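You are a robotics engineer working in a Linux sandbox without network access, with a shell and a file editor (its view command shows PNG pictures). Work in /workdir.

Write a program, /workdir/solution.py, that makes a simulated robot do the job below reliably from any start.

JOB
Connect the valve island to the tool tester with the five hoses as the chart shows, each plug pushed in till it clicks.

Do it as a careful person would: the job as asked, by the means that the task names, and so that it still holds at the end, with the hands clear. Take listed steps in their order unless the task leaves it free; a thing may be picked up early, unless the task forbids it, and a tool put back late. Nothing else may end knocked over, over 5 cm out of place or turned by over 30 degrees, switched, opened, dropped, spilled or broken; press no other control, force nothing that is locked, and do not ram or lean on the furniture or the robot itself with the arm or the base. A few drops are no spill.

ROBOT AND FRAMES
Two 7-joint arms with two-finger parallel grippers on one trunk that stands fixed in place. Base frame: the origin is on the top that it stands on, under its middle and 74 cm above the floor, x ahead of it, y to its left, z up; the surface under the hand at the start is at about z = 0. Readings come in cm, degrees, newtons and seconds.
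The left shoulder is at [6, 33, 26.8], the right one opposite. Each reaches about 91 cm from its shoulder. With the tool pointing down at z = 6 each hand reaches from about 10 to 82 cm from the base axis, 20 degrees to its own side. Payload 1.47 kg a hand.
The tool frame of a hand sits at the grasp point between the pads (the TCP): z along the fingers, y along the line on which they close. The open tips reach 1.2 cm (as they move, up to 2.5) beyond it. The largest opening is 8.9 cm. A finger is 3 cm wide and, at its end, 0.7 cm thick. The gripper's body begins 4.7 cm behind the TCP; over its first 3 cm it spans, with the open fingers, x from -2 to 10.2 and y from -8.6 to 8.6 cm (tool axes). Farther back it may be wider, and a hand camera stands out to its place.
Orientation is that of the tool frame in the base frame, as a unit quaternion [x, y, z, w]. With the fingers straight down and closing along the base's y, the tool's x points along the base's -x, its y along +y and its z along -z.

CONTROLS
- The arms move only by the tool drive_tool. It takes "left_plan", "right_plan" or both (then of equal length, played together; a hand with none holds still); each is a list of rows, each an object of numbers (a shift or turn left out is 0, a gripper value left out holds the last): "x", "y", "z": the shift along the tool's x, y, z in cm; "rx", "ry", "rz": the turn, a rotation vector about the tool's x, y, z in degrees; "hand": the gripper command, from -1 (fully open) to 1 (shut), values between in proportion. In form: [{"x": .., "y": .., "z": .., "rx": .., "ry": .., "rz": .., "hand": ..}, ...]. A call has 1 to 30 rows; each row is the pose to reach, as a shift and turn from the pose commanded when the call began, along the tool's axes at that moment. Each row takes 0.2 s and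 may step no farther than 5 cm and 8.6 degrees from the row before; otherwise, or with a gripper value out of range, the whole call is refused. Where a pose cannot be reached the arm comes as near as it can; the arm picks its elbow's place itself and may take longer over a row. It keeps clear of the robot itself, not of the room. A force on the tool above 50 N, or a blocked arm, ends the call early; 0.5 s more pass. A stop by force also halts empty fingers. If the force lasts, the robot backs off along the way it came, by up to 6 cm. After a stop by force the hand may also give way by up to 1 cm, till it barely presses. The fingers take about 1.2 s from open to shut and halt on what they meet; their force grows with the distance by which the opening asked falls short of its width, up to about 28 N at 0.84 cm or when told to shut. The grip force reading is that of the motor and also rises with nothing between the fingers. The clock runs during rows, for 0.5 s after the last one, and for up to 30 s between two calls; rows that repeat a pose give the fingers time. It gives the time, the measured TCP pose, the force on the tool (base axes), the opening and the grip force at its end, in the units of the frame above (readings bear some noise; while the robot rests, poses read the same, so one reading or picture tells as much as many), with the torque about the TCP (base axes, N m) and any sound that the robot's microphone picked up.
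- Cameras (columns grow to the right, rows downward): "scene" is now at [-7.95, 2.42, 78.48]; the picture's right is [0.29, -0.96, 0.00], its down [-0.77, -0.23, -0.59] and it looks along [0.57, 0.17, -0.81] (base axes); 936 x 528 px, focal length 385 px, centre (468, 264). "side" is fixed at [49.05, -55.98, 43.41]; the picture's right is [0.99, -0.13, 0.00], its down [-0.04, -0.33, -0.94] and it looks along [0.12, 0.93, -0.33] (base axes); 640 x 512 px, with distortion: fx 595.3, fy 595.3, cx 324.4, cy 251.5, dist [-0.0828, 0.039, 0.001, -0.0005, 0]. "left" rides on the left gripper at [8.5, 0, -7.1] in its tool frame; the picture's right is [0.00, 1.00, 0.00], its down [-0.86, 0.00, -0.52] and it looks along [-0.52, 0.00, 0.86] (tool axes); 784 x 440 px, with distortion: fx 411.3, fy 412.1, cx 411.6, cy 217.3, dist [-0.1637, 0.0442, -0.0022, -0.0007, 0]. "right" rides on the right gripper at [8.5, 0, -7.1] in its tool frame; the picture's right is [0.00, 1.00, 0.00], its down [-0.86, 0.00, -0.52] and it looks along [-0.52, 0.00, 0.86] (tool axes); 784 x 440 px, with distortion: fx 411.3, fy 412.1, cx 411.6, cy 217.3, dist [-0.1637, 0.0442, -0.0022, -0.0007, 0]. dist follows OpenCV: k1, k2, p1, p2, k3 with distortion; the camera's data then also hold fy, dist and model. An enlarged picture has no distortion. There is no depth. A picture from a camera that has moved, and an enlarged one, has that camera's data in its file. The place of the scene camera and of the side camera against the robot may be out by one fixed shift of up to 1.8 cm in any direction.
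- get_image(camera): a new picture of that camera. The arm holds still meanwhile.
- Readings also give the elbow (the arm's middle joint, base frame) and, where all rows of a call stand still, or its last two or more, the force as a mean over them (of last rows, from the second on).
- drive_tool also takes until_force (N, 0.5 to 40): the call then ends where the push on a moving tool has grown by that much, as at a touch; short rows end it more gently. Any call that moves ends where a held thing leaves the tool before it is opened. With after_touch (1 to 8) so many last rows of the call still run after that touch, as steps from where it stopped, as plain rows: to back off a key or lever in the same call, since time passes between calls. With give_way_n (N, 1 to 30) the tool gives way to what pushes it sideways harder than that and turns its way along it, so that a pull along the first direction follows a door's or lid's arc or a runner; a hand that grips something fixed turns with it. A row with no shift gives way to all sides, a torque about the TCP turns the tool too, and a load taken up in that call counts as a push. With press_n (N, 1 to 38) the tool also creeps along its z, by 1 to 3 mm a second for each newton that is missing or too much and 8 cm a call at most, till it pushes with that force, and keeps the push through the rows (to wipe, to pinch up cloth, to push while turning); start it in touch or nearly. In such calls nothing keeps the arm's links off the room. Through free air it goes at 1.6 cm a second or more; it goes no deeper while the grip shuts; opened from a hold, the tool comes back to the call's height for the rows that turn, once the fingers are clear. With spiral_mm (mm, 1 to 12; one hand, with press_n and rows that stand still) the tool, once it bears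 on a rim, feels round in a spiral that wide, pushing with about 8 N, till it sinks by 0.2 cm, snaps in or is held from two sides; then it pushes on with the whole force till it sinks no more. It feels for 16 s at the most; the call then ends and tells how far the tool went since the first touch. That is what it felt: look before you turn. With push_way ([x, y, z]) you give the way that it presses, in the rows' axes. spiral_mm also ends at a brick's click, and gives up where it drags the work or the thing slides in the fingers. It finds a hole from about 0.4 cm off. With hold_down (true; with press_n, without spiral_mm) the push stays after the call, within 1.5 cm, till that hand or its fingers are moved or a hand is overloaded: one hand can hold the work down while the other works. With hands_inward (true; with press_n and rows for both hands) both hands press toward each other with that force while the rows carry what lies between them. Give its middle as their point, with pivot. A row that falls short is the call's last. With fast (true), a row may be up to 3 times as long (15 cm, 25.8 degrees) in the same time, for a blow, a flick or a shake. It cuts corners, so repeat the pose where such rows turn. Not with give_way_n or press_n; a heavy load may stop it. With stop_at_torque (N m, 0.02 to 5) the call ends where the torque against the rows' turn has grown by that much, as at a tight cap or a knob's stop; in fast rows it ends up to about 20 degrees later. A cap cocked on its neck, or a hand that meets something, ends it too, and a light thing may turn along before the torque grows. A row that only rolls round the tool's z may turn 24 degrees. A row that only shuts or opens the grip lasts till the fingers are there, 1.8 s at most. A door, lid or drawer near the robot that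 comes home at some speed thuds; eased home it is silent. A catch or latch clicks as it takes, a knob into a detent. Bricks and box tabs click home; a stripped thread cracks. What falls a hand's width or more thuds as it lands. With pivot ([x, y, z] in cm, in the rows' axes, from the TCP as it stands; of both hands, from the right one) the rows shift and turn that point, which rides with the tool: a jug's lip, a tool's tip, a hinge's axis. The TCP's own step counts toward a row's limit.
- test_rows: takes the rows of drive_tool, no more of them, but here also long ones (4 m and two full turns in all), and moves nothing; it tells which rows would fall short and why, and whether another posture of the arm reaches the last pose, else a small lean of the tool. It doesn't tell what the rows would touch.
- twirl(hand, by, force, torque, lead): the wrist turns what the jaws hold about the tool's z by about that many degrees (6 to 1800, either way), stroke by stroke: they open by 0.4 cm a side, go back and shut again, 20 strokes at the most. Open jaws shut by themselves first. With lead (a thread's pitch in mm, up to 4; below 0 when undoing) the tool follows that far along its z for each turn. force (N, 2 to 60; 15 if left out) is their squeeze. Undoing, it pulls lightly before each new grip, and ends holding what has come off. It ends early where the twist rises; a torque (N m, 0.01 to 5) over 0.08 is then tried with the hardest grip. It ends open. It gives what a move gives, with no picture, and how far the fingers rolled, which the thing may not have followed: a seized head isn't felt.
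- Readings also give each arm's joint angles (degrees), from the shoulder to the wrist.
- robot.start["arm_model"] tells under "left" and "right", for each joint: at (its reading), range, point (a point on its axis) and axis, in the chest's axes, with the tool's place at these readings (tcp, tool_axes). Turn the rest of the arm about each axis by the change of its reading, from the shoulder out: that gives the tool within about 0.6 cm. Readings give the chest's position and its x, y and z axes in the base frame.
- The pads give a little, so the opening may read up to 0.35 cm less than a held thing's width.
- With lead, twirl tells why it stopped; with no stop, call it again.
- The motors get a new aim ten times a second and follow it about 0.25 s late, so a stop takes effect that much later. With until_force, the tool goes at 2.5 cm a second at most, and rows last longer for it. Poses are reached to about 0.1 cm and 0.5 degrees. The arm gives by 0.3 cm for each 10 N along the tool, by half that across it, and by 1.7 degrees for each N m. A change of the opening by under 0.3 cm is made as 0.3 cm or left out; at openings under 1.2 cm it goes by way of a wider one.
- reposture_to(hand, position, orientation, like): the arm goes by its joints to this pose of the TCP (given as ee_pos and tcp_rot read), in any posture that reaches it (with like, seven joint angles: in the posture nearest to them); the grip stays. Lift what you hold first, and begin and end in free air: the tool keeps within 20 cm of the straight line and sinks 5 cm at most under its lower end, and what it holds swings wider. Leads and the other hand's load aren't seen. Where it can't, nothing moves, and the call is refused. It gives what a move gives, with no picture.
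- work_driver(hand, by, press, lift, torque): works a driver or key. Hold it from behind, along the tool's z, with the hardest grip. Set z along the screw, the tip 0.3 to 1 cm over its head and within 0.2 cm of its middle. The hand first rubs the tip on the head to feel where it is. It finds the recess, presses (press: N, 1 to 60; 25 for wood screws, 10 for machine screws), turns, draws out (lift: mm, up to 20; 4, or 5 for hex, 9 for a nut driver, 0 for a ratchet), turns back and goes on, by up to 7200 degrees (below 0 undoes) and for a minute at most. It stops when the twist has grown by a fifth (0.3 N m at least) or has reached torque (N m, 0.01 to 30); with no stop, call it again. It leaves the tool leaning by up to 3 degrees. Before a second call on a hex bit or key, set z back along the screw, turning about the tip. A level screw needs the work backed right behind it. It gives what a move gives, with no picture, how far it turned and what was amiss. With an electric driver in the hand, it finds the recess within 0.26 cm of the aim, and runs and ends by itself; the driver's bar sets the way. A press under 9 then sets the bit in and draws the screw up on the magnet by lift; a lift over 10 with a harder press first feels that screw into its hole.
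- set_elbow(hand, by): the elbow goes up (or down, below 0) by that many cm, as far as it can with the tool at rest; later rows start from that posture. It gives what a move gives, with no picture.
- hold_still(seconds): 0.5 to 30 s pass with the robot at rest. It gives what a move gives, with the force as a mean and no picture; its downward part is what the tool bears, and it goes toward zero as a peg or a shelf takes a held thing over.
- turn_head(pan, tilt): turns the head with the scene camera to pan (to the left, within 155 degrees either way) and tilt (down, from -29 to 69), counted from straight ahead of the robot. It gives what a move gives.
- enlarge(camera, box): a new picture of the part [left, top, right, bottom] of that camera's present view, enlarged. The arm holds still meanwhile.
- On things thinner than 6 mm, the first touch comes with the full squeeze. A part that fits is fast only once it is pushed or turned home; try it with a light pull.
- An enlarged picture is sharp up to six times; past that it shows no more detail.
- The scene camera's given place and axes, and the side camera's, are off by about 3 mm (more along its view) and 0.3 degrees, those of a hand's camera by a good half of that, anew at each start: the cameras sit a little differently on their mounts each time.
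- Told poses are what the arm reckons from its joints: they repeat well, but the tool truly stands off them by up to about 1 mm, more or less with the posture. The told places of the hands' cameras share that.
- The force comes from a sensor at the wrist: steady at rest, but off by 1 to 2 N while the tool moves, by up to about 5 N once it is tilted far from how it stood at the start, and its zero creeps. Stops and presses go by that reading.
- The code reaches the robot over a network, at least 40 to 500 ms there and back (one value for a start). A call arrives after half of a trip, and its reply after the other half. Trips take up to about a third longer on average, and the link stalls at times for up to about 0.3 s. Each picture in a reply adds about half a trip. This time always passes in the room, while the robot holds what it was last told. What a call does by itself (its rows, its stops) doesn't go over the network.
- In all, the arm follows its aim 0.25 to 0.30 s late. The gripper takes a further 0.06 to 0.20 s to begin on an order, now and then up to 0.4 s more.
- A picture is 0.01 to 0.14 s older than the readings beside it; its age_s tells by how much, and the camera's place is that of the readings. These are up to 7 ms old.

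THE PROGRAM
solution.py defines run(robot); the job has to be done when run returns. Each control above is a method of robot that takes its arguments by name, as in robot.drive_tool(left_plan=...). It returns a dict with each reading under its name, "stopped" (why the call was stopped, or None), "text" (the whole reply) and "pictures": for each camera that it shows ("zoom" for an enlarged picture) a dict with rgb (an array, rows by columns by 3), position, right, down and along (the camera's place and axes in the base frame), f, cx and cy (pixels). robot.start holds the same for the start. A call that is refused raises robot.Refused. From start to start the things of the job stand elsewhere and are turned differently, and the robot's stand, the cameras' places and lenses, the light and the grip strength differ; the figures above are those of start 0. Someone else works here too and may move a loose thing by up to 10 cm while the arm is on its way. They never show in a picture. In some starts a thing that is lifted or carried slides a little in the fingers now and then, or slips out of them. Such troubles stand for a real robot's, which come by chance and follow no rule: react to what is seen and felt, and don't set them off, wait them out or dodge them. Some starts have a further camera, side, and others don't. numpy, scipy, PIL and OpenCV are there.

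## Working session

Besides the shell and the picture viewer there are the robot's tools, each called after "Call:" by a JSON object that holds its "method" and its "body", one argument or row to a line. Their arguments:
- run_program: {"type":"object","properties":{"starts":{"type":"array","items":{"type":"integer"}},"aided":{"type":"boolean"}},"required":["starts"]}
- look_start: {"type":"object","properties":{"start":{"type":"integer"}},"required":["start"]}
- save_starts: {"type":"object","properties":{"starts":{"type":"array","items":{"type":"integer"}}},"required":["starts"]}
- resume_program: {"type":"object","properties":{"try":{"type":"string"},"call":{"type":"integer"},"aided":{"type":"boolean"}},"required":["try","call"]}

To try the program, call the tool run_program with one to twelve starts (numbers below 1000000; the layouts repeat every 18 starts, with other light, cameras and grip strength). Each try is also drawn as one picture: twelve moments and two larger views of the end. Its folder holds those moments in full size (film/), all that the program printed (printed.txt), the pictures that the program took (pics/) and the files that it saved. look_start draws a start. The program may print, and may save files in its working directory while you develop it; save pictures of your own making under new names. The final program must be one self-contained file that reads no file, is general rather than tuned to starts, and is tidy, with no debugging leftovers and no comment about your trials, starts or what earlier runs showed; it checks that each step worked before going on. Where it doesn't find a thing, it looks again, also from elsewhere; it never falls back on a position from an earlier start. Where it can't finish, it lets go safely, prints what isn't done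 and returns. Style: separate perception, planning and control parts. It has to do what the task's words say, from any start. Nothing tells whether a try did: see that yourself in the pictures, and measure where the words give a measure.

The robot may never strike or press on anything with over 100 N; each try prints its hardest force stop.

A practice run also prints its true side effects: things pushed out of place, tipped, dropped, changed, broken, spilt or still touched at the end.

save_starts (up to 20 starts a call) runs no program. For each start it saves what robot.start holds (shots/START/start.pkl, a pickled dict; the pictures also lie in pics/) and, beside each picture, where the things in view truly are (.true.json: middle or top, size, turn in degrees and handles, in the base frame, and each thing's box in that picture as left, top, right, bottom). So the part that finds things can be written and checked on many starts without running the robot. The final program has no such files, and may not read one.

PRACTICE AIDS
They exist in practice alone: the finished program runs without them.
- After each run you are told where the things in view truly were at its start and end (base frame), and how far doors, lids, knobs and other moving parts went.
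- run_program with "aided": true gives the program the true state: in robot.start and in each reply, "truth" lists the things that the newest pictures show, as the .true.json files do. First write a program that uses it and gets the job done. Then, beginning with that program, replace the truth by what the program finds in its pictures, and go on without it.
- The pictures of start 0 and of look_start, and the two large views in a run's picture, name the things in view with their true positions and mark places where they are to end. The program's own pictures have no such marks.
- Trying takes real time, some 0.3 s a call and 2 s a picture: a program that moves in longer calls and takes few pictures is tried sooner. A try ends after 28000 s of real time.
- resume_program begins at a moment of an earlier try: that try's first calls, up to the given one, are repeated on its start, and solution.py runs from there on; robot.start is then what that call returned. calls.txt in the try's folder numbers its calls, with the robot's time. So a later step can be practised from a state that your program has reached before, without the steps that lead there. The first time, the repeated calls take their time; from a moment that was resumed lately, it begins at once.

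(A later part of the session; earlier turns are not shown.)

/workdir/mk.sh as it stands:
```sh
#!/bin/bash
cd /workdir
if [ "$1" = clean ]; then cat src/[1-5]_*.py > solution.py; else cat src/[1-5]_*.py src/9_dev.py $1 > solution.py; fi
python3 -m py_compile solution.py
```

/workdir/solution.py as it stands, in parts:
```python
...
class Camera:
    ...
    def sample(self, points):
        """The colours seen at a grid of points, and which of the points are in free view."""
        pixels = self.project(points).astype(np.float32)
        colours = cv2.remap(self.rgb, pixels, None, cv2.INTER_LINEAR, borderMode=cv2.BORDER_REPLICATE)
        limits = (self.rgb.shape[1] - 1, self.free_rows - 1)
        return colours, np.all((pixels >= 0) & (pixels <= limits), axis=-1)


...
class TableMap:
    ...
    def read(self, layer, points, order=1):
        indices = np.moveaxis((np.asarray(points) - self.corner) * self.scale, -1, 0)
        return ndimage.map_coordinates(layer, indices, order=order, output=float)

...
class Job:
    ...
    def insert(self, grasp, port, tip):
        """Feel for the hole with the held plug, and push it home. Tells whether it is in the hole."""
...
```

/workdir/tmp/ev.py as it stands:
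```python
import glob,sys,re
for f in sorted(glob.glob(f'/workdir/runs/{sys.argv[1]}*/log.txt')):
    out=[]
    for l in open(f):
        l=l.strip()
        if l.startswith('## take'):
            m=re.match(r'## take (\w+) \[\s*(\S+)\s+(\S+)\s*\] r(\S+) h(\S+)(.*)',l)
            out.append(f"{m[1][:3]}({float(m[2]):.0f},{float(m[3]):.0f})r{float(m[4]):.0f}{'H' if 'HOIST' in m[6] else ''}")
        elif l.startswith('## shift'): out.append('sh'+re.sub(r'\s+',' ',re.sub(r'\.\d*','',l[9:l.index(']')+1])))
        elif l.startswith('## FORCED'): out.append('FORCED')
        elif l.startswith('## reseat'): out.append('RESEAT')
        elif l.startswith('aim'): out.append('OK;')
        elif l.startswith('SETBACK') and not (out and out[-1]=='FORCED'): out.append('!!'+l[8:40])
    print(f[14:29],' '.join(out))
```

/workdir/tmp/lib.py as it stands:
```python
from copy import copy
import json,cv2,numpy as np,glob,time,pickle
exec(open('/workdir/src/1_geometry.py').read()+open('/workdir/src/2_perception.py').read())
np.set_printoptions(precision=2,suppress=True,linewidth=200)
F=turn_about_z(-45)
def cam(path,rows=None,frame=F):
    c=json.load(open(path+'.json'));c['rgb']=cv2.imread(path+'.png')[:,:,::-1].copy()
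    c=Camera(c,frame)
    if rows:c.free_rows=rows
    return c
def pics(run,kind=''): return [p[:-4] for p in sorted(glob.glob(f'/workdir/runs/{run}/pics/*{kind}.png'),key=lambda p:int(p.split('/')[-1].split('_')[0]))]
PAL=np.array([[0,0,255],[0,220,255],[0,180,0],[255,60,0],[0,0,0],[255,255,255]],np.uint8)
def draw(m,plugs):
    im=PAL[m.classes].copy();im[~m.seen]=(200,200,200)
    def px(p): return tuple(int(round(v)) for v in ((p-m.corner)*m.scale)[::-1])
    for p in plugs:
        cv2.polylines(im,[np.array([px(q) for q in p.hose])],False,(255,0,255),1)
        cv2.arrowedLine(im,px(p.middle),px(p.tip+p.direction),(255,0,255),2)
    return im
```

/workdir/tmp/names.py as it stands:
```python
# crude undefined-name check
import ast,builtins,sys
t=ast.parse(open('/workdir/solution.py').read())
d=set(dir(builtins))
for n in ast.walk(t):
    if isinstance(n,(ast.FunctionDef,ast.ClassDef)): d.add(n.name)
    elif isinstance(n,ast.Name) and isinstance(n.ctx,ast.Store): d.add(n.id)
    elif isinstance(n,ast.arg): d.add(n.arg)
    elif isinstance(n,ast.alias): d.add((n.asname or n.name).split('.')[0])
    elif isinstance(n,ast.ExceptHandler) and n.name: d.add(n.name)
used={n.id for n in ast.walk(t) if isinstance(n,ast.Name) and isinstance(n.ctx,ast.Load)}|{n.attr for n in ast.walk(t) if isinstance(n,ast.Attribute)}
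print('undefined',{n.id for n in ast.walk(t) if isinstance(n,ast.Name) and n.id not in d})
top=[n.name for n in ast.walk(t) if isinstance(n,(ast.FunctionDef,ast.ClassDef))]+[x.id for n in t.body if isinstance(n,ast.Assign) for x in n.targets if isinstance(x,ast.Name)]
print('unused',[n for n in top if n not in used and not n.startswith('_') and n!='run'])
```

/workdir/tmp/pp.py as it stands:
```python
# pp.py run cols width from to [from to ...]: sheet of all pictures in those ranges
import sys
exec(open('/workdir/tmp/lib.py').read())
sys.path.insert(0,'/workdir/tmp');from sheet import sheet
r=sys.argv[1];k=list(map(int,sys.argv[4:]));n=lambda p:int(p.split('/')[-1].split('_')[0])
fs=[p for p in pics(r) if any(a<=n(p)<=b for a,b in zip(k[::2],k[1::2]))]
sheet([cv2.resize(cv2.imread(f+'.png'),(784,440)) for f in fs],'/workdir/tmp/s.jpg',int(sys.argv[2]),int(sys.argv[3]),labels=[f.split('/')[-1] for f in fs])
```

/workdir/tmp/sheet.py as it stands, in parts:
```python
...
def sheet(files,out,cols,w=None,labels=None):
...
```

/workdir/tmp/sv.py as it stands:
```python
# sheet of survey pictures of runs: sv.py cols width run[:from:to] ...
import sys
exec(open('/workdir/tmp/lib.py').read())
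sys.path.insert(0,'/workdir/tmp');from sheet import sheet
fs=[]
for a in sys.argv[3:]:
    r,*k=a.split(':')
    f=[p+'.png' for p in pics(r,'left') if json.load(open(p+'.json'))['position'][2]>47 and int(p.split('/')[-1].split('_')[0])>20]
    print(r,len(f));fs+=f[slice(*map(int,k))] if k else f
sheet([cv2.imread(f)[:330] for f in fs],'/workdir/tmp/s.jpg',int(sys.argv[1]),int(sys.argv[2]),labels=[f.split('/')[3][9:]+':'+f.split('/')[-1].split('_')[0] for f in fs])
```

```bash
cd /workdir; python3 tmp/ev.py 060; ls -ld --time-style=full-iso runs/060*/log.txt runs/060*/solution.py runs/059*/film.png | awk '{print $7,$9}'
```

```text
060_start529682 yel(11,38)r10 gre(15,44)r15 blu(20,46)r12 bla(28,40)r12 red(31,47)r12 red(30,39)r4 FORCED red(26,49)r12H bla(28,44)r4 FORCED red(28,21)r34 bla(25,46)r12 sh[-3 3] blu(21,43)r-0 sh[ 4 -0] bla(24,43)r-0 bla(29,39)r4 OK; sh[5 2 ] bla(24,45)r9 bla(30,42)r4 FORCED bla(32,42)r4 OK; red(24,38)r4 OK; red(29,44)r4 OK; blu(19,42)r4 FORCED blu(28,41)r12H blu(21,39)r4 OK; blu(26,37)r4 OK; sh[2 0] gre(13,25)r17 sh[3 1] gre(15,33)r8 gre(17,39)r4 FORCED gre(27,38)r12H gre(22,38)r4 OK; gre(27,34)r4 OK; yel(12,29)r15 yel(13,38)r4 FORCED yel(30,55)r12H yel(21,38)r4 OK; yel(27,47)r4 OK;
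060_start682579 blu(22,42)r12H gre(13,39)r13H bla(26,51)r12 red(31,51)r12 sh[ 7 -3 ] yel(12,69)r20 yel(14,49)r12 yel(10,15)r3 yel(11,34)r12 yel(10,15)r3 yel(19,68)r4 FORCED yel(21,54)r12 yel(10,15)r3 yel(11,34)r12 yel(11,27)r15H red(30,38)r4 FORCED red(25,49)r12H bla(25,28)r21 red(28,39)r4 OK; bla(22,11)r12 sh[4 1] red(25,49)r9 red(30,45)r4 OK; bla(26,38)r4 FORCED bla(30,47)r12H bla(24,38)r4 OK; bla(28,40)r4 FORCED bla(28,43)r4 OK; blu(21,39)r4 FORCED blu(28,43)r12H blu(20,38)r4 OK; blu(26,37)r4 OK; sh[ 0 -3] gre(14,36)r8 gre(13,38)r4 FORCED gre(28,43)r16 gre(16,38)r4 OK; gre(24,33)r4 OK; yel(11,24)r15 yel(12,38)r4 OK; yel(26,47)r4 OK;
060_start89719/ red(30,47)r11 yel(18,52)r11H gre(13,61)r26 blu(22,45)r11 bla(25,48)r13 red(28,44)r4 FORCED red(30,55)r11 red(27,44)r4 OK; red(29,50)r4 OK; sh[ 4 -0] bla(21,47)r-0 bla(25,44)r4 FORCED bla(29,50)r11 sh[0 4] bla(22,47)r-0 bla(22,47)r4 OK; bla(27,45)r4 FORCED bla(28,46)r4 OK; blu(20,41)r4 FORCED blu(18,46)r11H blu(21,44)r4 OK; sh[3 5] blu(16,49)r15 blu(23,42)r4 OK; yel(14,44)r4 FORCED yel(27,58)r11 yel(21,43)r4 OK; yel(28,54)r4 OK; gre(16,22)r31 gre(10,42)r4 FORCED gre(25,42)r11 gre(21,44)r4 OK; gre(25,38)r4 OK;
060_start992684 gre(15,39)r20 yel(24,40)r18 red(32,50)r18 bla(21,52)r4 FORCED yel(21,30)r18 bla(23,16)r10 bla(22,16)r28 red(28,36)r4 FORCED red(32,51)r18 sh[0 7] red(29,39)r-0 red(29,43)r4 OK; red(29,39)r4 OK; sh[-2 4] yel(22,33)r-0 blu(11,33)r12 yel(21,34)r4 FORCED bla(24,20)r26 yel(23,46)r18 sh[1 2] yel(19,39)r-0 yel(20,37)r4 OK; bla(23,13)r18 yel(23,40)r4 OK; bla(26,36)r4 RESEAT OK; bla(28,35)r4 FORCED bla(29,38)r4 OK; gre(16,32)r4 FORCED gre(30,36)r15H gre(19,35)r4 OK; gre(26,28)r4 OK; blu(11,31)r19 blu(17,34)r4 FORCED blu(30,39)r15H blu(20,35)r4 OK; blu(26,31)r4 OK;
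00:00:00.000000000 runs/059_start118986/film.png
00:00:00.000000000 runs/059_start262588/film.png
00:00:00.000000000 runs/059_start429437/film.png
00:00:00.000000000 runs/059_start469745/film.png
00:00:00.000000000 runs/059_start529682/film.png
00:00:00.000000000 runs/059_start60294/film.png
00:00:00.000000000 runs/059_start682579/film.png
00:00:00.000000000 runs/059_start692532/film.png
00:00:00.000000000 runs/059_start817262/film.png
00:00:00.000000000 runs/059_start832893/film.png
00:00:00.000000000 runs/059_start89719/film.png
00:00:00.000000000 runs/059_start992684/film.png
19:38:53.343284730 runs/060_start529682/log.txt
18:47:34.255199406 runs/060_start529682/solution.py
19:37:45.460028846 runs/060_start682579/log.txt
18:47:27.061847171 runs/060_start682579/solution.py
19:30:46.725193621 runs/060_start89719/log.txt
18:47:34.103424438 runs/060_start89719/solution.py
19:38:51.870497107 runs/060_start992684/log.txt
18:47:33.883865791 runs/060_start992684/solution.py
```

```bash
cd /workdir; python3 - <<'E'
import re,glob,sys,cv2
sys.path.insert(0,'tmp');from sheet import sheet
fs=[];lab=[]
for d in sorted(glob.glob('runs/060*')):
    L=open(d+'/log.txt').read().split('\n');f=False;k=0
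    P=sorted(glob.glob(d+'/pics/*_left.png'),key=lambda p:int(p.split('/')[-1].split('_')[0]))[1:]
    for l in L:
        if l.startswith('## FORCED') and 'False' in l: f=l.split()[2]
        if re.match(r'\d+ get_image',l):
            if f and 'survey' in l: fs.append(cv2.imread(P[k])[:330]);lab.append(d[14:]+' '+f);f=False
            k+=1
sheet(fs,'tmp/s.jpg',4,470,labels=lab)
E
cp -r src src_061; ./mk.sh clean; python3 tmp/names.py; awk 'length>120' solution.py; grep -c -E "LOG|_forced|_Spy" solution.py; tail -12 solution.py; python3 - <<'E'
import glob,re,random
tried=set(int(re.search(r'start(\d+)',d).group(1)) for d in glob.glob('/workdir/runs/*start*'))
random.seed(61)
out=[]
for lay in random.sample(range(18),12):
    s=random.randrange(100,55000)*18+lay
    assert s not in tried; out.append(s)
print(out,[s%18 for s in out])
E
```

```text
undefined set()
unused []
0
        self.let_go()
        return trouble


def run(robot):
    job = Job(robot)
    trouble = job.work()
    if trouble is None:
        print("All five hoses are connected as the chart shows.")
    else:
        left = [COLOURS[colour] for colour, ports in job.wiring.items() if set(ports) - job.seated]
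        print(f"Not done ({trouble}). Hoses not connected at both ends: {', '.join(left) or 'all'}.")
[480147, 545999, 390840, 199506, 396574, 747094, 9265, 595008, 814363, 110081, 750608, 207388] [15, 5, 6, 12, 16, 4, 13, 0, 7, 11, 8, 10]
```

View /workdir/tmp/s.jpg

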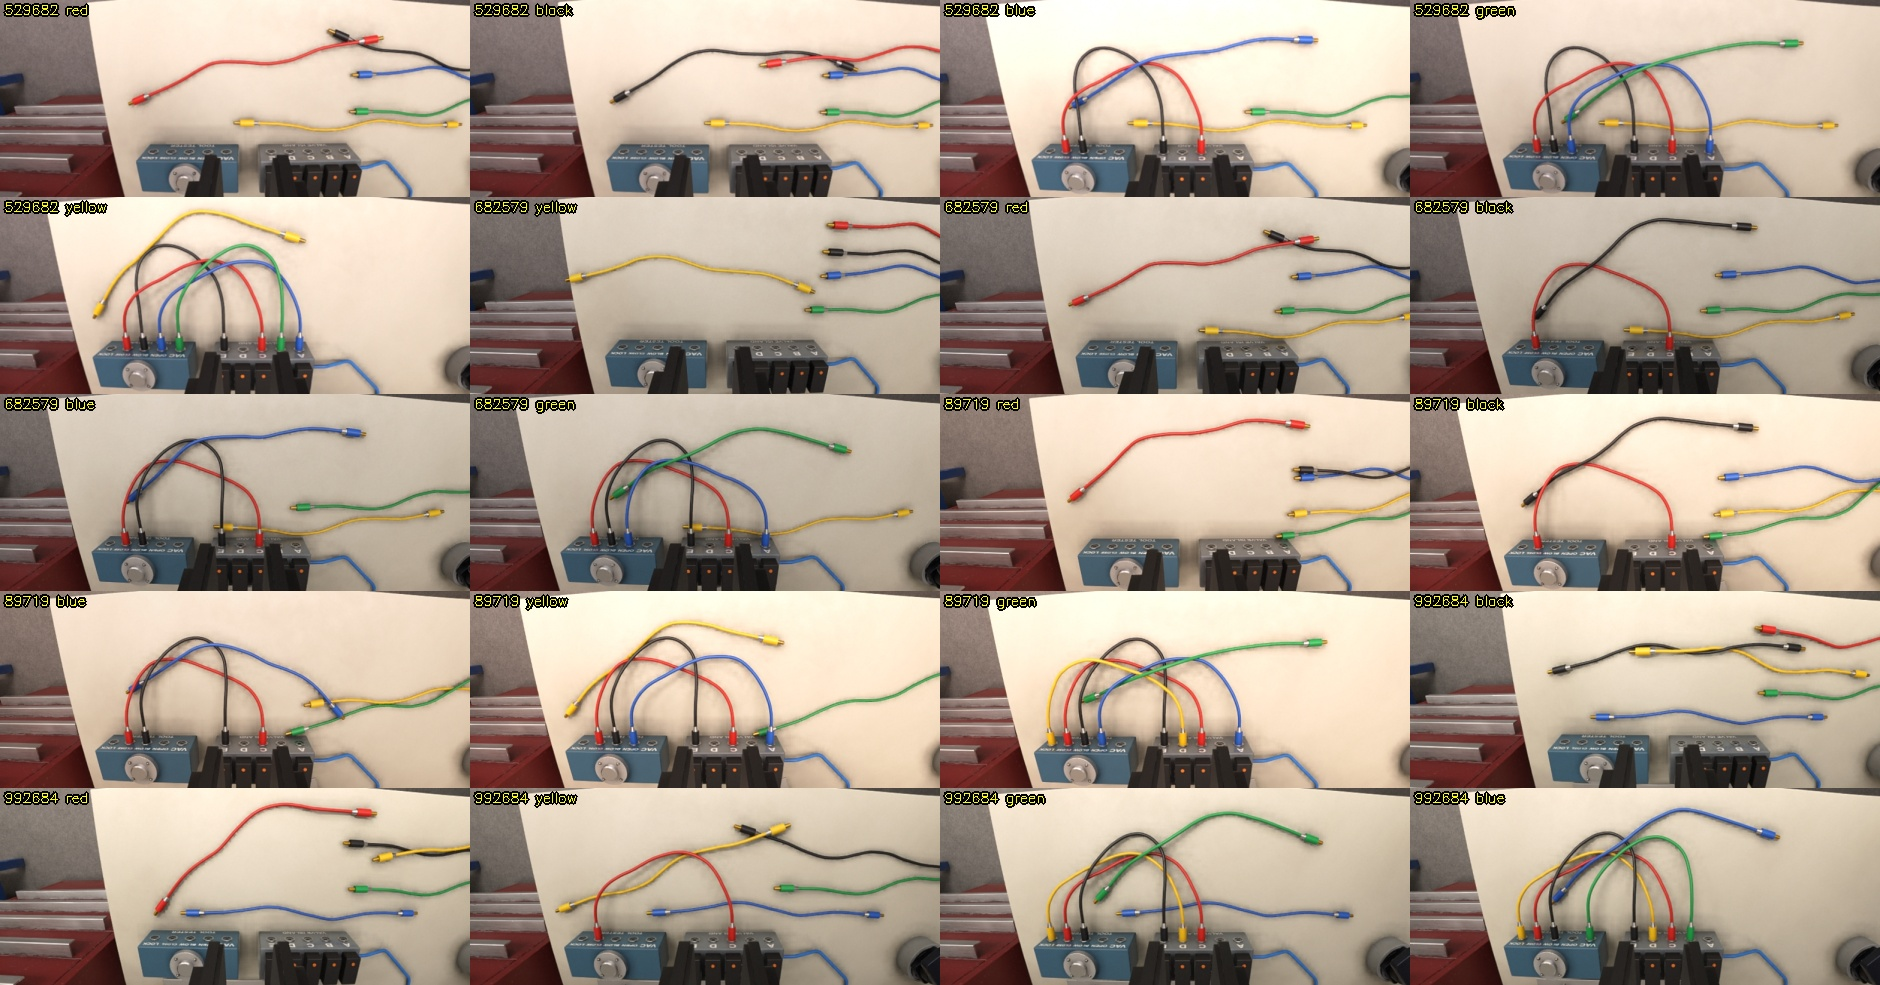

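Call:
{"method": "run_program", "body": {
  "starts": [480147,545999,390840,199506,396574,747094,9265,595008,814363,110081,750608,207388]
}}

```text
start 480147: the program ran to its end; ended at 954 s after 579 calls; force stops 0; side effects: none; picture: runs/061_start480147/film.png
truly, at the start (base frame, cm): blue hose middle [58.4, 29.3, 0.4]; blue hose plug middle [42.3, 13.0, 0.7], turned 136.0 degrees; blue hose plug middle [74.6, 45.4, 0.7], turned 135.0 degrees; green hose middle [50.2, 34.3, 0.4]; green hose plug middle [32.7, 19.9, 0.7], turned -60.0 degrees; green hose plug middle [63.6, 52.4, 0.7], turned -28.0 degrees; red hose middle [55.3, 19.3, 0.5]; red hose plug middle [36.8, 5.9, 0.7], turned 129.0 degrees; red hose plug middle [74.4, 31.7, 0.7], turned 122.0 degrees; yellow hose middle [47.8, 28.2, 0.4]; yellow hose plug middle [29.9, 14.0, 0.7], turned -51.0 degrees; yellow hose plug middle [65.8, 42.4, 0.7], turned -55.0 degrees; black hose middle [56.5, 18.0, 0.4]; black hose plug middle [42.6, -0.2, 0.7], turned -42.0 degrees; black hose plug middle [69.6, 36.8, 0.7], turned 145.0 degrees; air line chart middle [37.3, 54.9, 16.8], turned 45.0 degrees
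truly, at the end (base frame, cm): blue hose middle [52.5, 26.9, 2.9]; blue hose plug middle [36.2, 25.1, 4.2], turned 46.0 degrees; blue hose plug middle [55.0, 43.9, 4.2], turned -140.0 degrees; green hose middle [53.2, 25.8, 3.2]; green hose plug middle [38.8, 27.6, 4.1], turned 53.0 degrees; green hose plug middle [52.5, 41.3, 4.1], turned 66.0 degrees; red hose middle [57.4, 32.0, 2.3]; red hose plug middle [41.3, 30.2, 4.2], turned 59.0 degrees; red hose plug middle [60.1, 48.9, 4.1], turned 57.0 degrees; yellow hose middle [60.9, 35.3, 3.2]; yellow hose plug middle [43.8, 32.7, 4.2], turned 41.0 degrees; yellow hose plug middle [62.6, 51.5, 4.2], turned -132.0 degrees; black hose middle [59.4, 31.8, 2.4]; black hose plug middle [46.4, 35.2, 4.1], turned 63.0 degrees; black hose plug middle [57.6, 46.4, 4.1], turned 56.0 degrees; air line chart middle [37.3, 54.9, 16.8], turned 45.0 degrees
All five hoses are connected as the chart shows.

start 545999: the program ran to its end; ended at 619 s after 477 calls; force stops 0; side effects: none; picture: runs/061_start545999/film.png
truly, at the start (base frame, cm): blue hose middle [48.3, 28.4, 0.6]; blue hose plug middle [37.9, 8.0, 0.7], turned 151.0 degrees; blue hose plug middle [59.3, 48.5, 0.7], turned 147.0 degrees; green hose middle [52.4, 35.4, 0.4]; green hose plug middle [37.4, 18.4, 0.7], turned 142.0 degrees; green hose plug middle [68.5, 51.5, 0.7], turned 136.0 degrees; red hose middle [62.2, 20.6, 0.4]; red hose plug middle [47.1, 3.4, 0.7], turned 138.0 degrees; red hose plug middle [77.4, 37.6, 0.7], turned 138.0 degrees; yellow hose middle [54.9, 32.7, 0.5]; yellow hose plug middle [38.5, 16.8, 0.8], turned 155.0 degrees; yellow hose plug middle [70.8, 49.1, 0.7], turned 138.0 degrees; black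 hose middle [60.0, 26.1, 0.4]; black hose plug middle [44.6, 9.2, 0.7], turned -43.0 degrees; black hose plug middle [75.5, 42.8, 0.7], turned 137.0 degrees; air line chart middle [31.2, 54.9, 16.8], turned 63.0 degrees
truly, at the end (base frame, cm): blue hose middle [52.4, 26.8, 3.1]; blue hose plug middle [36.2, 25.1, 4.2], turned 46.0 degrees; blue hose plug middle [55.0, 43.8, 4.1], turned -140.0 degrees; green hose middle [53.1, 25.8, 3.4]; green hose plug middle [38.7, 27.6, 4.1], turned 51.0 degrees; green hose plug middle [52.4, 41.3, 4.2], turned 59.0 degrees; red hose middle [58.2, 32.8, 2.4]; red hose plug middle [41.3, 30.1, 4.2], turned -132.0 degrees; red hose plug middle [60.1, 49.0, 4.2], turned -127.0 degrees; yellow hose middle [60.2, 34.4, 3.4]; yellow hose plug middle [43.8, 32.7, 4.1], turned -165.0 degrees; yellow hose plug middle [62.6, 51.5, 4.2], turned 49.0 degrees; black hose middle [59.3, 31.8, 2.4]; black hose plug middle [46.4, 35.2, 4.2], turned 52.0 degrees; black hose plug middle [57.5, 46.4, 4.1], turned 72.0 degrees; air line chart middle [31.2, 54.9, 16.8], turned 63.0 degrees
All five hoses are connected as the chart shows.

start 390840: the program ran to its end; ended at 882 s after 571 calls; force stops 0; side effects: none; picture: runs/061_start390840/film.png
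truly, at the start (base frame, cm): blue hose middle [59.8, 29.6, 0.4]; blue hose plug middle [43.7, 13.4, 0.7], turned 135.0 degrees; blue hose plug middle [76.0, 45.7, 0.7], turned 135.0 degrees; green hose middle [51.6, 33.8, 0.4]; green hose plug middle [34.2, 18.9, 0.8], turned 166.0 degrees; green hose plug middle [68.2, 49.5, 0.7], turned 134.0 degrees; red hose middle [61.1, 17.4, 0.4]; red hose plug middle [43.9, 2.4, 0.7], turned 131.0 degrees; red hose plug middle [78.4, 32.4, 0.7], turned 131.0 degrees; yellow hose middle [42.2, 25.9, 0.6]; yellow hose plug middle [28.9, 7.3, 0.7], turned 145.0 degrees; yellow hose plug middle [55.9, 44.2, 0.7], turned 142.0 degrees; black hose middle [61.2, 26.4, 0.4]; black hose plug middle [45.2, 10.2, 0.7], turned -46.0 degrees; black hose plug middle [77.5, 42.5, 0.7], turned 135.0 degrees; air line chart middle [32.5, 54.1, 16.8], turned 58.0 degrees
truly, at the end (base frame, cm): blue hose middle [53.2, 27.6, 2.8]; blue hose plug middle [36.2, 25.1, 4.2], turned -132.0 degrees; blue hose plug middle [55.0, 43.9, 4.2], turned 29.0 degrees; green hose middle [53.1, 25.8, 3.2]; green hose plug middle [38.7, 27.6, 4.2], turned 49.0 degrees; green hose plug middle [52.4, 41.3, 4.1], turned 71.0 degrees; red hose middle [58.2, 32.8, 2.3]; red hose plug middle [41.3, 30.1, 4.2], turned -119.0 degrees; red hose plug middle [60.1, 48.9, 4.2], turned -131.0 degrees; yellow hose middle [60.2, 34.4, 3.2]; yellow hose plug middle [43.8, 32.7, 4.1], turned -164.0 degrees; yellow hose plug middle [62.6, 51.5, 4.1], turned 49.0 degrees; black hose middle [59.3, 31.8, 2.4]; black hose plug middle [46.4, 35.2, 4.2], turned 49.0 degrees; black hose plug middle [57.6, 46.4, 4.1], turned -155.0 degrees; air line chart middle [32.5,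 54.1, 16.8], turned 58.0 degrees
All five hoses are connected as the chart shows.

start 199506: the program ran to its end; ended at 877 s after 594 calls; force stops 0; side effects: none; picture: runs/061_start199506/film.png
truly, at the start (base frame, cm): blue hose middle [53.7, 25.4, 0.4]; blue hose plug middle [37.8, 9.0, 0.7], turned 136.0 degrees; blue hose plug middle [69.7, 41.7, 0.7], turned 136.0 degrees; green hose middle [42.2, 26.1, 0.5]; green hose plug middle [25.4, 10.8, 0.7], turned -56.0 degrees; green hose plug middle [55.6, 44.3, 0.8], turned -9.0 degrees; red hose middle [62.7, 18.6, 0.4]; red hose plug middle [46.1, 2.9, 0.7], turned 133.0 degrees; red hose plug middle [79.4, 34.2, 0.7], turned 133.0 degrees; yellow hose middle [53.4, 36.6, 0.4]; yellow hose plug middle [35.9, 22.3, 0.7], turned 135.0 degrees; yellow hose plug middle [73.0, 48.2, 0.7], turned 117.0 degrees; black hose middle [59.0, 25.6, 0.4]; black hose plug middle [43.4, 8.9, 0.7], turned -43.0 degrees; black hose plug middle [74.7, 42.2, 0.7], turned 137.0 degrees; air line chart middle [30.1, 57.3, 16.8], turned 62.0 degrees
truly, at the end (base frame, cm): blue hose middle [53.3, 27.7, 2.8]; blue hose plug middle [36.2, 25.1, 4.2], turned -134.0 degrees; blue hose plug middle [55.0, 43.9, 4.2], turned -10.0 degrees; green hose middle [53.0, 25.7, 2.9]; green hose plug middle [38.7, 27.6, 4.1], turned 51.0 degrees; green hose plug middle [52.5, 41.3, 4.1], turned 74.0 degrees; red hose middle [58.3, 32.9, 2.3]; red hose plug middle [41.3, 30.2, 4.2], turned -127.0 degrees; red hose plug middle [60.1, 49.0, 4.2], turned -132.0 degrees; yellow hose middle [60.1, 34.3, 3.5]; yellow hose plug middle [43.8, 32.7, 4.1], turned 162.0 degrees; yellow hose plug middle [62.6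, 51.5, 4.2], turned 49.0 degrees; black hose middle [59.4, 31.9, 2.4]; black hose plug middle [46.4, 35.2, 4.1], turned 56.0 degrees; black hose plug middle [57.5, 46.4, 4.1], turned 65.0 degrees; air line chart middle [30.1, 57.3, 16.8], turned 62.0 degrees
All five hoses are connected as the chart shows.

start 396574: the program ran to its end; ended at 811 s after 507 calls; force stops 0; side effects: none; picture: runs/061_start396574/film.png
truly, at the start (base frame, cm): blue hose middle [51.9, 31.9, 0.4]; blue hose plug middle [38.0, 13.8, 0.7], turned -39.0 degrees; blue hose plug middle [63.5, 51.4, 0.7], turned -27.0 degrees; green hose middle [53.3, 38.5, 0.7]; green hose plug middle [34.4, 25.5, 0.7], turned 125.0 degrees; green hose plug middle [71.9, 51.9, 0.8], turned 120.0 degrees; red hose middle [61.6, 17.8, 0.4]; red hose plug middle [44.8, 2.3, 0.7], turned 132.0 degrees; red hose plug middle [78.6, 33.1, 0.7], turned 132.0 degrees; yellow hose middle [63.2, 35.4, 0.4]; yellow hose plug middle [46.3, 20.0, 0.7], turned -48.0 degrees; yellow hose plug middle [80.2, 50.7, 0.7], turned -48.0 degrees; black hose middle [58.3, 23.1, 0.4]; black hose plug middle [43.0, 6.1, 0.7], turned -42.0 degrees; black hose plug middle [73.6, 40.0, 0.7], turned 138.0 degrees; air line chart middle [27.0, 57.0, 16.8], turned 30.0 degrees
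truly, at the end (base frame, cm): blue hose middle [56.1, 30.3, 3.0]; blue hose plug middle [39.7, 28.6, 4.1], turned 57.0 degrees; blue hose plug middle [58.5, 47.4, 4.1], turned 54.0 degrees; green hose middle [56.6, 29.3, 3.1]; green hose plug middle [42.3, 31.1, 4.1], turned 51.0 degrees; green hose plug middle [56.0, 44.8, 4.1], turned 65.0 degrees; red hose middle [61.7, 36.4, 2.1]; red hose plug middle [44.8, 33.7, 4.2], turned 33.0 degrees; red hose plug middle [63.6, 52.5, 4.2], turned -134.0 degrees; yellow hose middle [64.4, 38.8, 2.9]; yellow hose plug middle [47.3, 36.2, 4.2], turned 38.0 degrees; yellow hose plug middle [66.1, 55.0, 4.2], turned -132.0 degrees; black hose middle [64.4, 37.0, 2.1]; black hose plug middle [49.9, 38.8, 4.2], turned 38.0 degrees; black hose plug middle [61.1, 50.0, 4.2], turned -132.0 degrees; air line chart middle [27.0, 57.0, 16.8], turned 30.0 degrees
All five hoses are connected as the chart shows.

start 747094: the program ran to its end; ended at 627 s after 498 calls; force stops 0; side effects: none; picture: runs/061_start747094/film.png
truly, at the start (base frame, cm): blue hose middle [56.3, 27.0, 0.4]; blue hose plug middle [40.7, 10.3, 0.7], turned 137.0 degrees; blue hose plug middle [71.9, 43.6, 0.7], turned 137.0 degrees; green hose middle [42.9, 27.4, 0.4]; green hose plug middle [28.4, 9.7, 0.7], turned -40.0 degrees; green hose plug middle [57.6, 44.9, 0.7], turned 140.0 degrees; red hose middle [59.6, 17.9, 0.4]; red hose plug middle [42.9, 2.3, 0.7], turned 133.0 degrees; red hose plug middle [76.4, 33.4, 0.7], turned 133.0 degrees; yellow hose middle [56.0, 34.3, 0.4]; yellow hose plug middle [39.5, 18.6, 0.7], turned -47.0 degrees; yellow hose plug middle [72.7, 49.9, 0.7], turned -47.0 degrees;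 black hose middle [55.7, 19.3, 0.4]; black hose plug middle [39.0, 3.8, 0.7], turned -47.0 degrees; black hose plug middle [72.7, 34.6, 0.7], turned 132.0 degrees; air line chart middle [30.2, 50.3, 16.8], turned 54.0 degrees
truly, at the end (base frame, cm): blue hose middle [52.5, 26.7, 3.1]; blue hose plug middle [36.2, 25.1, 4.2], turned 52.0 degrees; blue hose plug middle [55.0, 43.9, 4.2], turned 50.0 degrees; green hose middle [53.1, 25.8, 3.4]; green hose plug middle [38.7, 27.6, 4.1], turned 52.0 degrees; green hose plug middle [52.4, 41.3, 4.2], turned 58.0 degrees; red hose middle [58.2, 32.8, 2.3]; red hose plug middle [41.3, 30.2, 4.2], turned -137.0 degrees; red hose plug middle [60.1, 48.9, 4.2], turned -129.0 degrees; yellow hose middle [60.2, 34.4, 3.3]; yellow hose plug middle [43.8, 32.7, 4.1], turned -150.0 degrees; yellow hose plug middle [62.6, 51.5, 4.1], turned 49.0 degrees; black hose middle [59.3, 31.8, 2.4]; black hose plug middle [46.4, 35.2, 4.1], turned 56.0 degrees; black hose plug middle [57.5, 46.4, 4.1], turned 63.0 degrees; air line chart middle [30.2, 50.3, 16.8], turned 54.0 degrees
All five hoses are connected as the chart shows.

start 9265: the program ran to its end; ended at 714 s after 582 calls; force stops 0; side effects: none; picture: runs/061_start9265/film.png
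truly, at the start (base frame, cm): blue hose middle [47.5, 30.2, 0.5]; blue hose plug middle [38.8, 9.3, 0.7], turned -15.0 degrees; blue hose plug middle [60.3, 49.0, 0.7], turned -41.0 degrees; green hose middle [46.3, 26.6, 0.4]; green hose plug middle [30.0, 10.9, 0.7], turned 137.0 degrees; green hose plug middle [64.0, 40.9, 0.7], turned 130.0 degrees; red hose middle [63.6, 23.8, 0.4]; red hose plug middle [47.4, 7.8, 0.7], turned 134.0 degrees; red hose plug middle [80.0, 39.8, 0.7], turned 134.0 degrees; yellow hose middle [54.3, 26.7, 0.5]; yellow hose plug middle [34.9, 14.9, 1.2], turned 116.0 degrees; yellow hose plug middle [69.8, 42.9, 0.7], turned 146.0 degrees; black hose middle [61.2, 26.4, 0.4]; black hose plug middle [45.2, 10.2, 0.7], turned -46.0 degrees; black hose plug middle [77.5, 42.5, 0.7], turned 135.0 degrees; air line chart middle [33.6, 55.1, 16.8], turned 56.0 degrees
truly, at the end (base frame, cm): blue hose middle [53.3, 27.6, 3.0]; blue hose plug middle [36.2, 25.1, 4.2], turned -132.0 degrees; blue hose plug middle [55.0, 43.9, 4.2], turned 27.0 degrees; green hose middle [53.0, 25.7, 3.2]; green hose plug middle [38.7, 27.6, 4.1], turned 50.0 degrees; green hose plug middle [52.4, 41.3, 4.2], turned 57.0 degrees; red hose middle [58.2, 32.8, 2.2]; red hose plug middle [41.3, 30.2, 4.2], turned -118.0 degrees; red hose plug middle [60.1, 48.9, 4.2], turned -133.0 degrees; yellow hose middle [60.0, 34.3, 3.2]; yellow hose plug middle [43.8, 32.7, 4.2], turned 57.0 degrees; yellow hose plug middle [62.6, 51.5, 4.2], turned 48.0 degrees; black hose middle [59.4, 31.8, 2.3]; black hose plug middle [46.4, 35.2, 4.1], turned 61.0 degrees; black hose plug middle [57.5, 46.4, 4.1], turned 58.0 degrees; air line chart middle [33.6, 55.1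, 16.8], turned 56.0 degrees
All five hoses are connected as the chart shows.

start 595008: the program ran to its end; ended at 734 s after 536 calls; force stops 0; side effects: none; picture: runs/061_start595008/film.png
truly, at the start (base frame, cm): blue hose middle [48.4, 36.0, 0.4]; blue hose plug middle [32.3, 19.8, 0.7], turned 134.0 degrees; blue hose plug middle [65.0, 51.7, 0.7], turned 130.0 degrees; green hose middle [46.1, 23.0, 0.4]; green hose plug middle [33.9, 3.7, 0.7], turned 148.0 degrees; green hose plug middle [60.5, 40.8, 0.7], turned 135.0 degrees; red hose middle [64.4, 19.7, 0.4]; red hose plug middle [47.7, 4.1, 0.7], turned 133.0 degrees; red hose plug middle [81.3, 35.1, 0.7], turned 133.0 degrees; yellow hose middle [55.3, 23.1, 0.5]; yellow hose plug middle [42.5, 4.1, 0.7], turned 143.0 degrees; yellow hose plug middle [66.7, 42.9, 0.7], turned 151.0 degrees; black hose middle [60.4, 28.0, 0.4]; black hose plug middle [41.9, 14.6, 0.7], turned -55.0 degrees; black hose plug middle [77.8, 42.6, 0.7], turned -47.0 degrees; air line chart middle [30.6, 54.4, 16.8], turned 62.0 degrees
truly, at the end (base frame, cm): blue hose middle [52.6, 26.7, 3.5]; blue hose plug middle [36.2, 25.0, 4.1], turned 55.0 degrees; blue hose plug middle [55.0, 43.8, 4.1], turned 73.0 degrees; green hose middle [52.9, 25.7, 2.8]; green hose plug middle [38.7, 27.6, 4.1], turned 52.0 degrees; green hose plug middle [52.4, 41.3, 4.1], turned 73.0 degrees; red hose middle [58.2, 32.9, 2.1]; red hose plug middle [41.3, 30.2, 4.2], turned -111.0 degrees; red hose plug middle [60.1, 49.0, 4.2], turned -132.0 degrees; yellow hose middle [60.1, 34.5, 2.6]; yellow hose plug middle [43.8, 32.7, 4.1], turned -152.0 degrees; yellow hose plug middle [62.6, 51.5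, 4.2], turned 49.0 degrees; black hose middle [59.4, 31.8, 2.6]; black hose plug middle [46.4, 35.2, 4.1], turned 56.0 degrees; black hose plug middle [57.6, 46.4, 4.1], turned 61.0 degrees; air line chart middle [30.6, 54.4, 16.8], turned 62.0 degrees
All five hoses are connected as the chart shows.

start 814363: the program ran to its end; ended at 692 s after 508 calls; force stops 0; side effects: none; picture: runs/061_start814363/film.png
truly, at the start (base frame, cm): blue hose middle [57.1, 26.9, 0.4]; blue hose plug middle [41.2, 10.4, 0.7], turned -47.0 degrees; blue hose plug middle [72.9, 43.4, 0.7], turned 135.0 degrees; green hose middle [52.8, 33.1, 0.4]; green hose plug middle [36.8, 17.1, 0.7], turned 140.0 degrees; green hose plug middle [69.6, 48.4, 0.7], turned -43.0 degrees; red hose middle [64.8, 22.2, 0.4]; red hose plug middle [49.2, 5.5, 0.7], turned 137.0 degrees; red hose plug middle [80.5, 38.8, 0.7], turned 137.0 degrees; yellow hose middle [56.1, 36.0, 0.7]; yellow hose plug middle [45.2, 15.9, 0.8], turned -35.0 degrees; yellow hose plug middle [68.4, 55.3, 0.7], turned -35.0 degrees; black hose middle [59.9, 24.6, 0.4]; black hose plug middle [44.4, 7.9, 0.7], turned -43.0 degrees; black hose plug middle [75.6, 41.3, 0.7], turned 137.0 degrees; air line chart middle [30.2, 54.0, 16.8], turned 65.0 degrees
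truly, at the end (base frame, cm): blue hose middle [56.8, 31.2, 2.9]; blue hose plug middle [39.7, 28.6, 4.2], turned -132.0 degrees; blue hose plug middle [58.5, 47.4, 4.2], turned -129.0 degrees; green hose middle [56.6, 29.3, 3.3]; green hose plug middle [42.3, 31.1, 4.1], turned 52.0 degrees; green hose plug middle [56.0, 44.8, 4.1], turned 74.0 degrees; red hose middle [61.8, 36.4, 2.3]; red hose plug middle [44.8, 33.7, 4.2], turned 38.0 degrees; red hose plug middle [63.6, 52.5, 4.2], turned -134.0 degrees; yellow hose middle [63.8, 37.9, 3.3]; yellow hose plug middle [47.4, 36.2, 4.1], turned -151.0 degrees; yellow hose plug middle [66.2, 55.0, 4.2], turned 48.0 degrees; black hose middle [62.9, 35.4, 2.3]; black hose plug middle [49.9, 38.8, 4.1], turned 78.0 degrees; black hose plug middle [61.1, 49.9, 4.1], turned 53.0 degrees; air line chart middle [30.2, 54.0, 16.8], turned 65.0 degrees
All five hoses are connected as the chart shows.

start 110081: the program ran to its end; ended at 805 s after 664 calls; force stops 0; side effects: none; picture: runs/061_start110081/film.png
truly, at the start (base frame, cm): blue hose middle [53.4, 24.9, 0.4]; blue hose plug middle [37.4, 8.5, 0.7], turned 135.0 degrees; blue hose plug middle [69.6, 41.1, 0.7], turned 135.0 degrees; green hose middle [49.0, 35.7, 0.4]; green hose plug middle [34.1, 18.4, 0.7], turned -41.0 degrees; green hose plug middle [64.0, 52.9, 0.7], turned 139.0 degrees; red hose middle [58.9, 15.7, 0.4]; red hose plug middle [43.4, -1.1, 0.7], turned 137.0 degrees; red hose plug middle [74.5, 32.4, 0.7], turned 137.0 degrees; yellow hose middle [57.0, 33.5, 0.4]; yellow hose plug middle [40.2, 18.0, 0.7], turned -48.0 degrees; yellow hose plug middle [74.0, 48.7, 0.7], turned -48.0 degrees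; black hose middle [59.4, 21.9, 0.4]; black hose plug middle [43.4, 5.5, 0.7], turned -45.0 degrees; black hose plug middle [75.5, 38.1, 0.7], turned 135.0 degrees; air line chart middle [27.4, 54.5, 16.8], turned 48.0 degrees
truly, at the end (base frame, cm): blue hose middle [52.5, 26.8, 3.1]; blue hose plug middle [36.2, 25.1, 4.2], turned 45.0 degrees; blue hose plug middle [55.0, 43.9, 4.2], turned 51.0 degrees; green hose middle [53.1, 25.8, 3.3]; green hose plug middle [38.7, 27.6, 4.1], turned 52.0 degrees; green hose plug middle [52.4, 41.3, 4.1], turned 64.0 degrees; red hose middle [58.2, 32.8, 2.3]; red hose plug middle [41.3, 30.2, 4.2], turned -125.0 degrees; red hose plug middle [60.1, 49.0, 4.2], turned -131.0 degrees; yellow hose middle [60.2, 34.4, 3.2]; yellow hose plug middle [43.9, 32.7, 4.1], turned -147.0 degrees; yellow hose plug middle [62.6, 51.5, 4.1], turned 48.0 degrees; black hose middle [59.3, 31.8, 2.3]; black hose plug middle [46.4, 35.2, 4.1], turned 57.0 degrees; black hose plug middle [57.5, 46.4, 4.1], turned 58.0 degrees; air line chart middle [27.4, 54.5, 16.8], turned 48.0 degrees
All five hoses are connected as the chart shows.

start 750608: the program ran to its end; ended at 696 s after 587 calls; force stops 0; side effects: none; picture: runs/061_start750608/film.png
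truly, at the start (base frame, cm): blue hose middle [58.4, 29.3, 0.4]; blue hose plug middle [42.3, 13.0, 0.7], turned -45.0 degrees; blue hose plug middle [74.6, 45.4, 0.7], turned -45.0 degrees; green hose middle [50.7, 36.8, 0.4]; green hose plug middle [33.8, 21.4, 0.7], turned 131.0 degrees; green hose plug middle [67.7, 52.0, 0.7], turned 132.0 degrees; red hose middle [52.9, 23.6, 0.6]; red hose plug middle [42.0, 3.7, 0.7], turned 141.0 degrees; red hose plug middle [57.8, 45.5, 0.8], turned 154.0 degrees; yellow hose middle [53.2, 29.9, 0.4]; yellow hose plug middle [37.6, 13.2, 0.7], turned -43.0 degrees; yellow hose plug middle [68.9, 46.4, 0.7], turned -44.0 degrees; black hose middle [65.8, 23.3, 0.4]; black hose plug middle [50.4, 6.4, 0.7], turned 136.0 degrees; black hose plug middle [80.6, 40.7, 0.7], turned 142.0 degrees; air line chart middle [30.7, 46.8, 16.8], turned 47.0 degrees
truly, at the end (base frame, cm): blue hose middle [52.5, 26.7, 3.2]; blue hose plug middle [36.2, 25.1, 4.1], turned 54.0 degrees; blue hose plug middle [55.0, 43.8, 4.1], turned 57.0 degrees; green hose middle [53.2, 25.8, 3.6]; green hose plug middle [38.7, 27.6, 4.1], turned 52.0 degrees; green hose plug middle [52.4, 41.3, 4.1], turned 59.0 degrees; red hose middle [57.6, 31.9, 3.0]; red hose plug middle [41.3, 30.1, 4.1], turned -146.0 degrees; red hose plug middle [60.1, 48.9, 4.2], turned 49.0 degrees; yellow hose middle [60.2, 34.4, 3.3]; yellow hose plug middle [43.9, 32.7, 4.1], turned -152.0 degrees; yellow hose plug middle [62.6, 51.5, 4.1], turned 49.0 degrees; black hose middle [59.3, 31.8, 2.3]; black hose plug middle [46.4, 35.2, 4.1], turned 57.0 degrees; black hose plug middle [57.5, 46.4, 4.2], turned 53.0 degrees; air line chart middle [30.7, 46.8,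 16.8], turned 47.0 degrees
All five hoses are connected as the chart shows.

start 207388: the program ran to its end; ended at 822 s after 583 calls; force stops 0; side effects: yellow hose a on the floor; yellow hose b on the floor; picture: runs/061_start207388/film.png
truly, at the start (base frame, cm): blue hose middle [53.3, 23.1, 0.4]; blue hose plug middle [37.4, 6.9, 0.7], turned 139.0 degrees; blue hose plug middle [69.5, 39.0, 0.7], turned 140.0 degrees; green hose middle [50.8, 34.6, 0.4]; green hose plug middle [33.5, 19.7, 0.7], turned -49.0 degrees; green hose plug middle [68.1, 49.4, 0.7], turned 131.0 degrees; red hose middle [67.8, 22.2, 0.4]; red hose plug middle [51.5, 6.2, 0.7], turned 134.0 degrees; red hose plug middle [84.2, 38.1, 0.7], turned 134.0 degrees; yellow hose middle [53.2, 22.9, 0.6]; yellow hose plug middle [42.0, 3.0, 0.7], turned 148.0 degrees; yellow hose plug middle [64.4, 42.9, 0.7], turned 149.0 degrees; black hose middle [62.0, 26.0, 0.4]; black hose plug middle [45.0, 10.8, 0.8], turned 155.0 degrees; black hose plug middle [76.4, 43.5, 0.7], turned 145.0 degrees; air line chart middle [33.4, 50.7, 16.8], turned 41.0 degrees
truly, at the end (base frame, cm): blue hose middle [53.3, 27.6, 2.9]; blue hose plug middle [36.2, 25.1, 4.2], turned -133.0 degrees; blue hose plug middle [55.0, 43.9, 4.2], turned -130.0 degrees; green hose middle [53.0, 25.8, 3.0]; green hose plug middle [38.7, 27.6, 4.1], turned 54.0 degrees; green hose plug middle [52.4, 41.3, 4.2], turned 55.0 degrees; red hose middle [58.2, 32.8, 2.3]; red hose plug middle [41.3, 30.1, 4.2], turned -123.0 degrees; red hose plug middle [60.1, 49.0, 4.2], turned -131.0 degrees; yellow hose middle [43.0, -17.7, -73.6]; yellow hose plug middle [61.7, -30.4, -73.3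], turned -136.0 degrees; yellow hose plug middle [21.8, -10.4, -73.3], turned 79.0 degrees; black hose middle [59.3, 31.8, 2.4]; black hose plug middle [46.4, 35.2, 4.1], turned 115.0 degrees; black hose plug middle [57.5, 46.4, 4.2], turned 49.0 degrees
Not done (no loose plug can be taken). Hoses not connected at both ends: yellow.
```

```bash
cd /workdir; cp solution.py solution_061_clean.py; python3 tmp/sv.py 4 470 061_start207388:0:16; cp tmp/s.jpg tmp/s1.jpg
```

```text
061_start207388 26
```

View /workdir/runs/061_start207388/film.png

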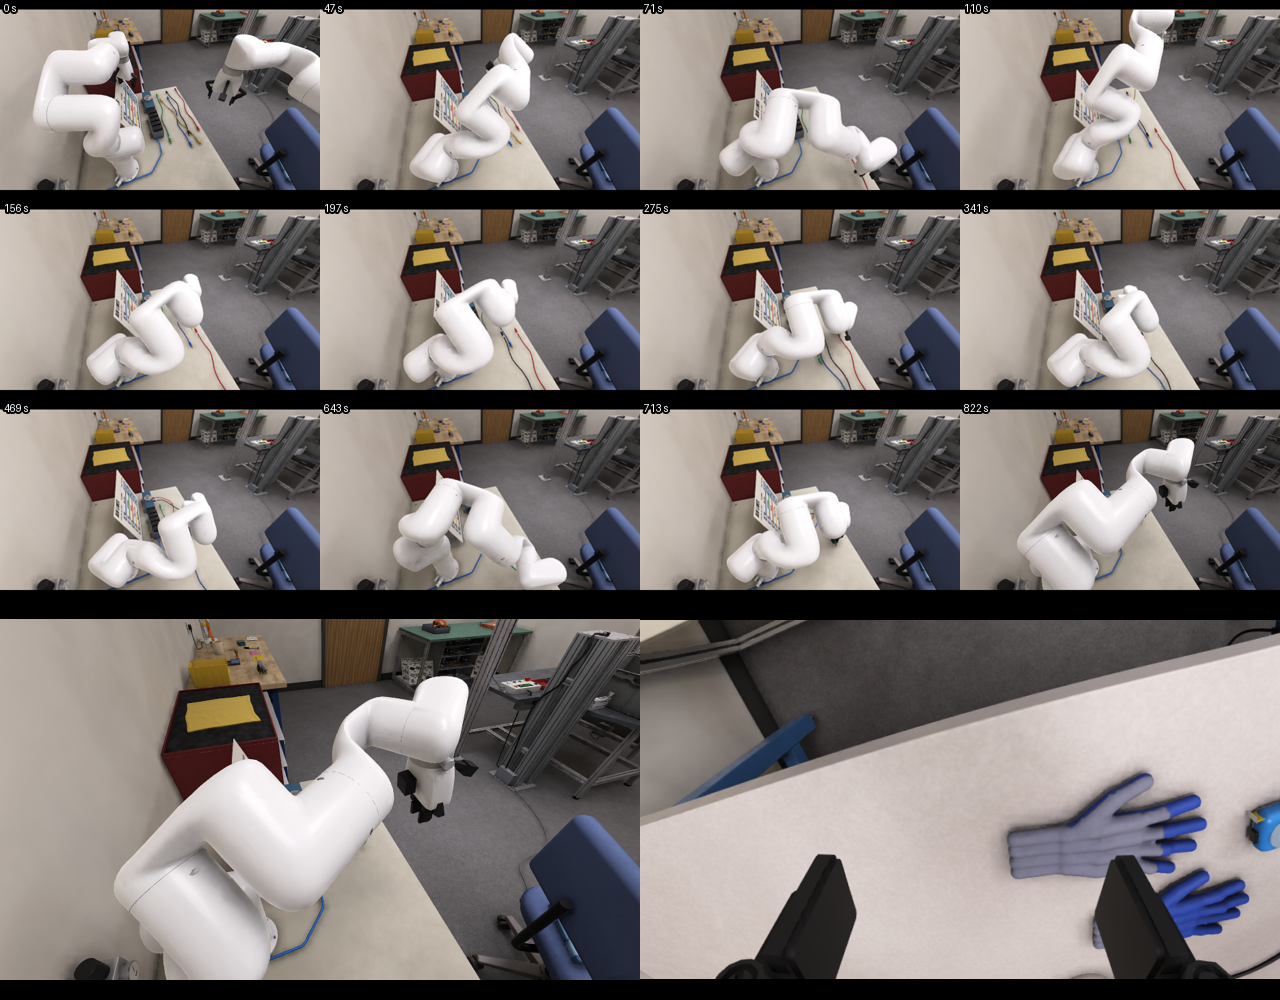

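```bash
cd /workdir; python3 tmp/pp.py 061_start207388 3 620 34 150; ls runs/061_start207388/pics/*.png | sed 's/.*\///' | awk -F_ '$1>30 && $1<160' | tr '\n' ' '; echo; awk '$1>=55 && $1<=115' runs/061_start207388/calls.txt | awk '{printf "%s:%s:%s ", $1,$2,substr($4,1,3)}'; ls runs | awk -F_start '$2%18==10' | tail -8
```

```text
034_left.png 037_left.png 063_left.png 065_left.png 107_left.png 109_left.png 111_left.png 146_left.png 148_left.png 151_left.png 
55:93.5:dri 56:96.0:dri 57:97.0:dri 58:98.4:dri 59:99.7:dri 60:101.0:rep 61:102.1:rep 62:103.4:rep 63:104.5:rep 64:105.7:rep 65:107.0:rep 66:108.2:rep 67:109.3:rep 68:110.5:rep 69:111.8:rep 70:113.0:rep 71:114.4:rep 72:115.5:rep 73:116.7:rep 74:117.8:rep 75:118.9:rep 76:120.2:rep 77:121.5:rep 78:123.0:rep 79:124.8:rep 80:125.7:rep 81:128.3:dri 82:129.8:dri 83:131.0:dri 84:132.6:dri 85:134.2:dri 86:138.6:rep 87:138.9:get 88:141.5:rep 89:141.7:get 90:144.9:rep 91:145.2:get 92:147.0:dri 93:148.4:dri 94:150.9:dri 95:151.8:dri 96:153.4:dri 97:154.6:dri 98:155.7:rep 99:156.9:rep 100:158.0:rep 101:159.4:rep 102:160.6:rep 103:162.6:rep 104:163.9:rep 105:165.6:rep 106:167.6:rep 107:168.7:rep 108:169.8:rep 109:171.4:dri 110:172.6:dri 111:174.1:rep 112:176.1:rep 113:177.8:rep 114:180.4:dri 115:181.8:dri 019_start10
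019_start28
020_start10
023_start10
032_start154
051_start986752
053_start323920
061_start207388
```

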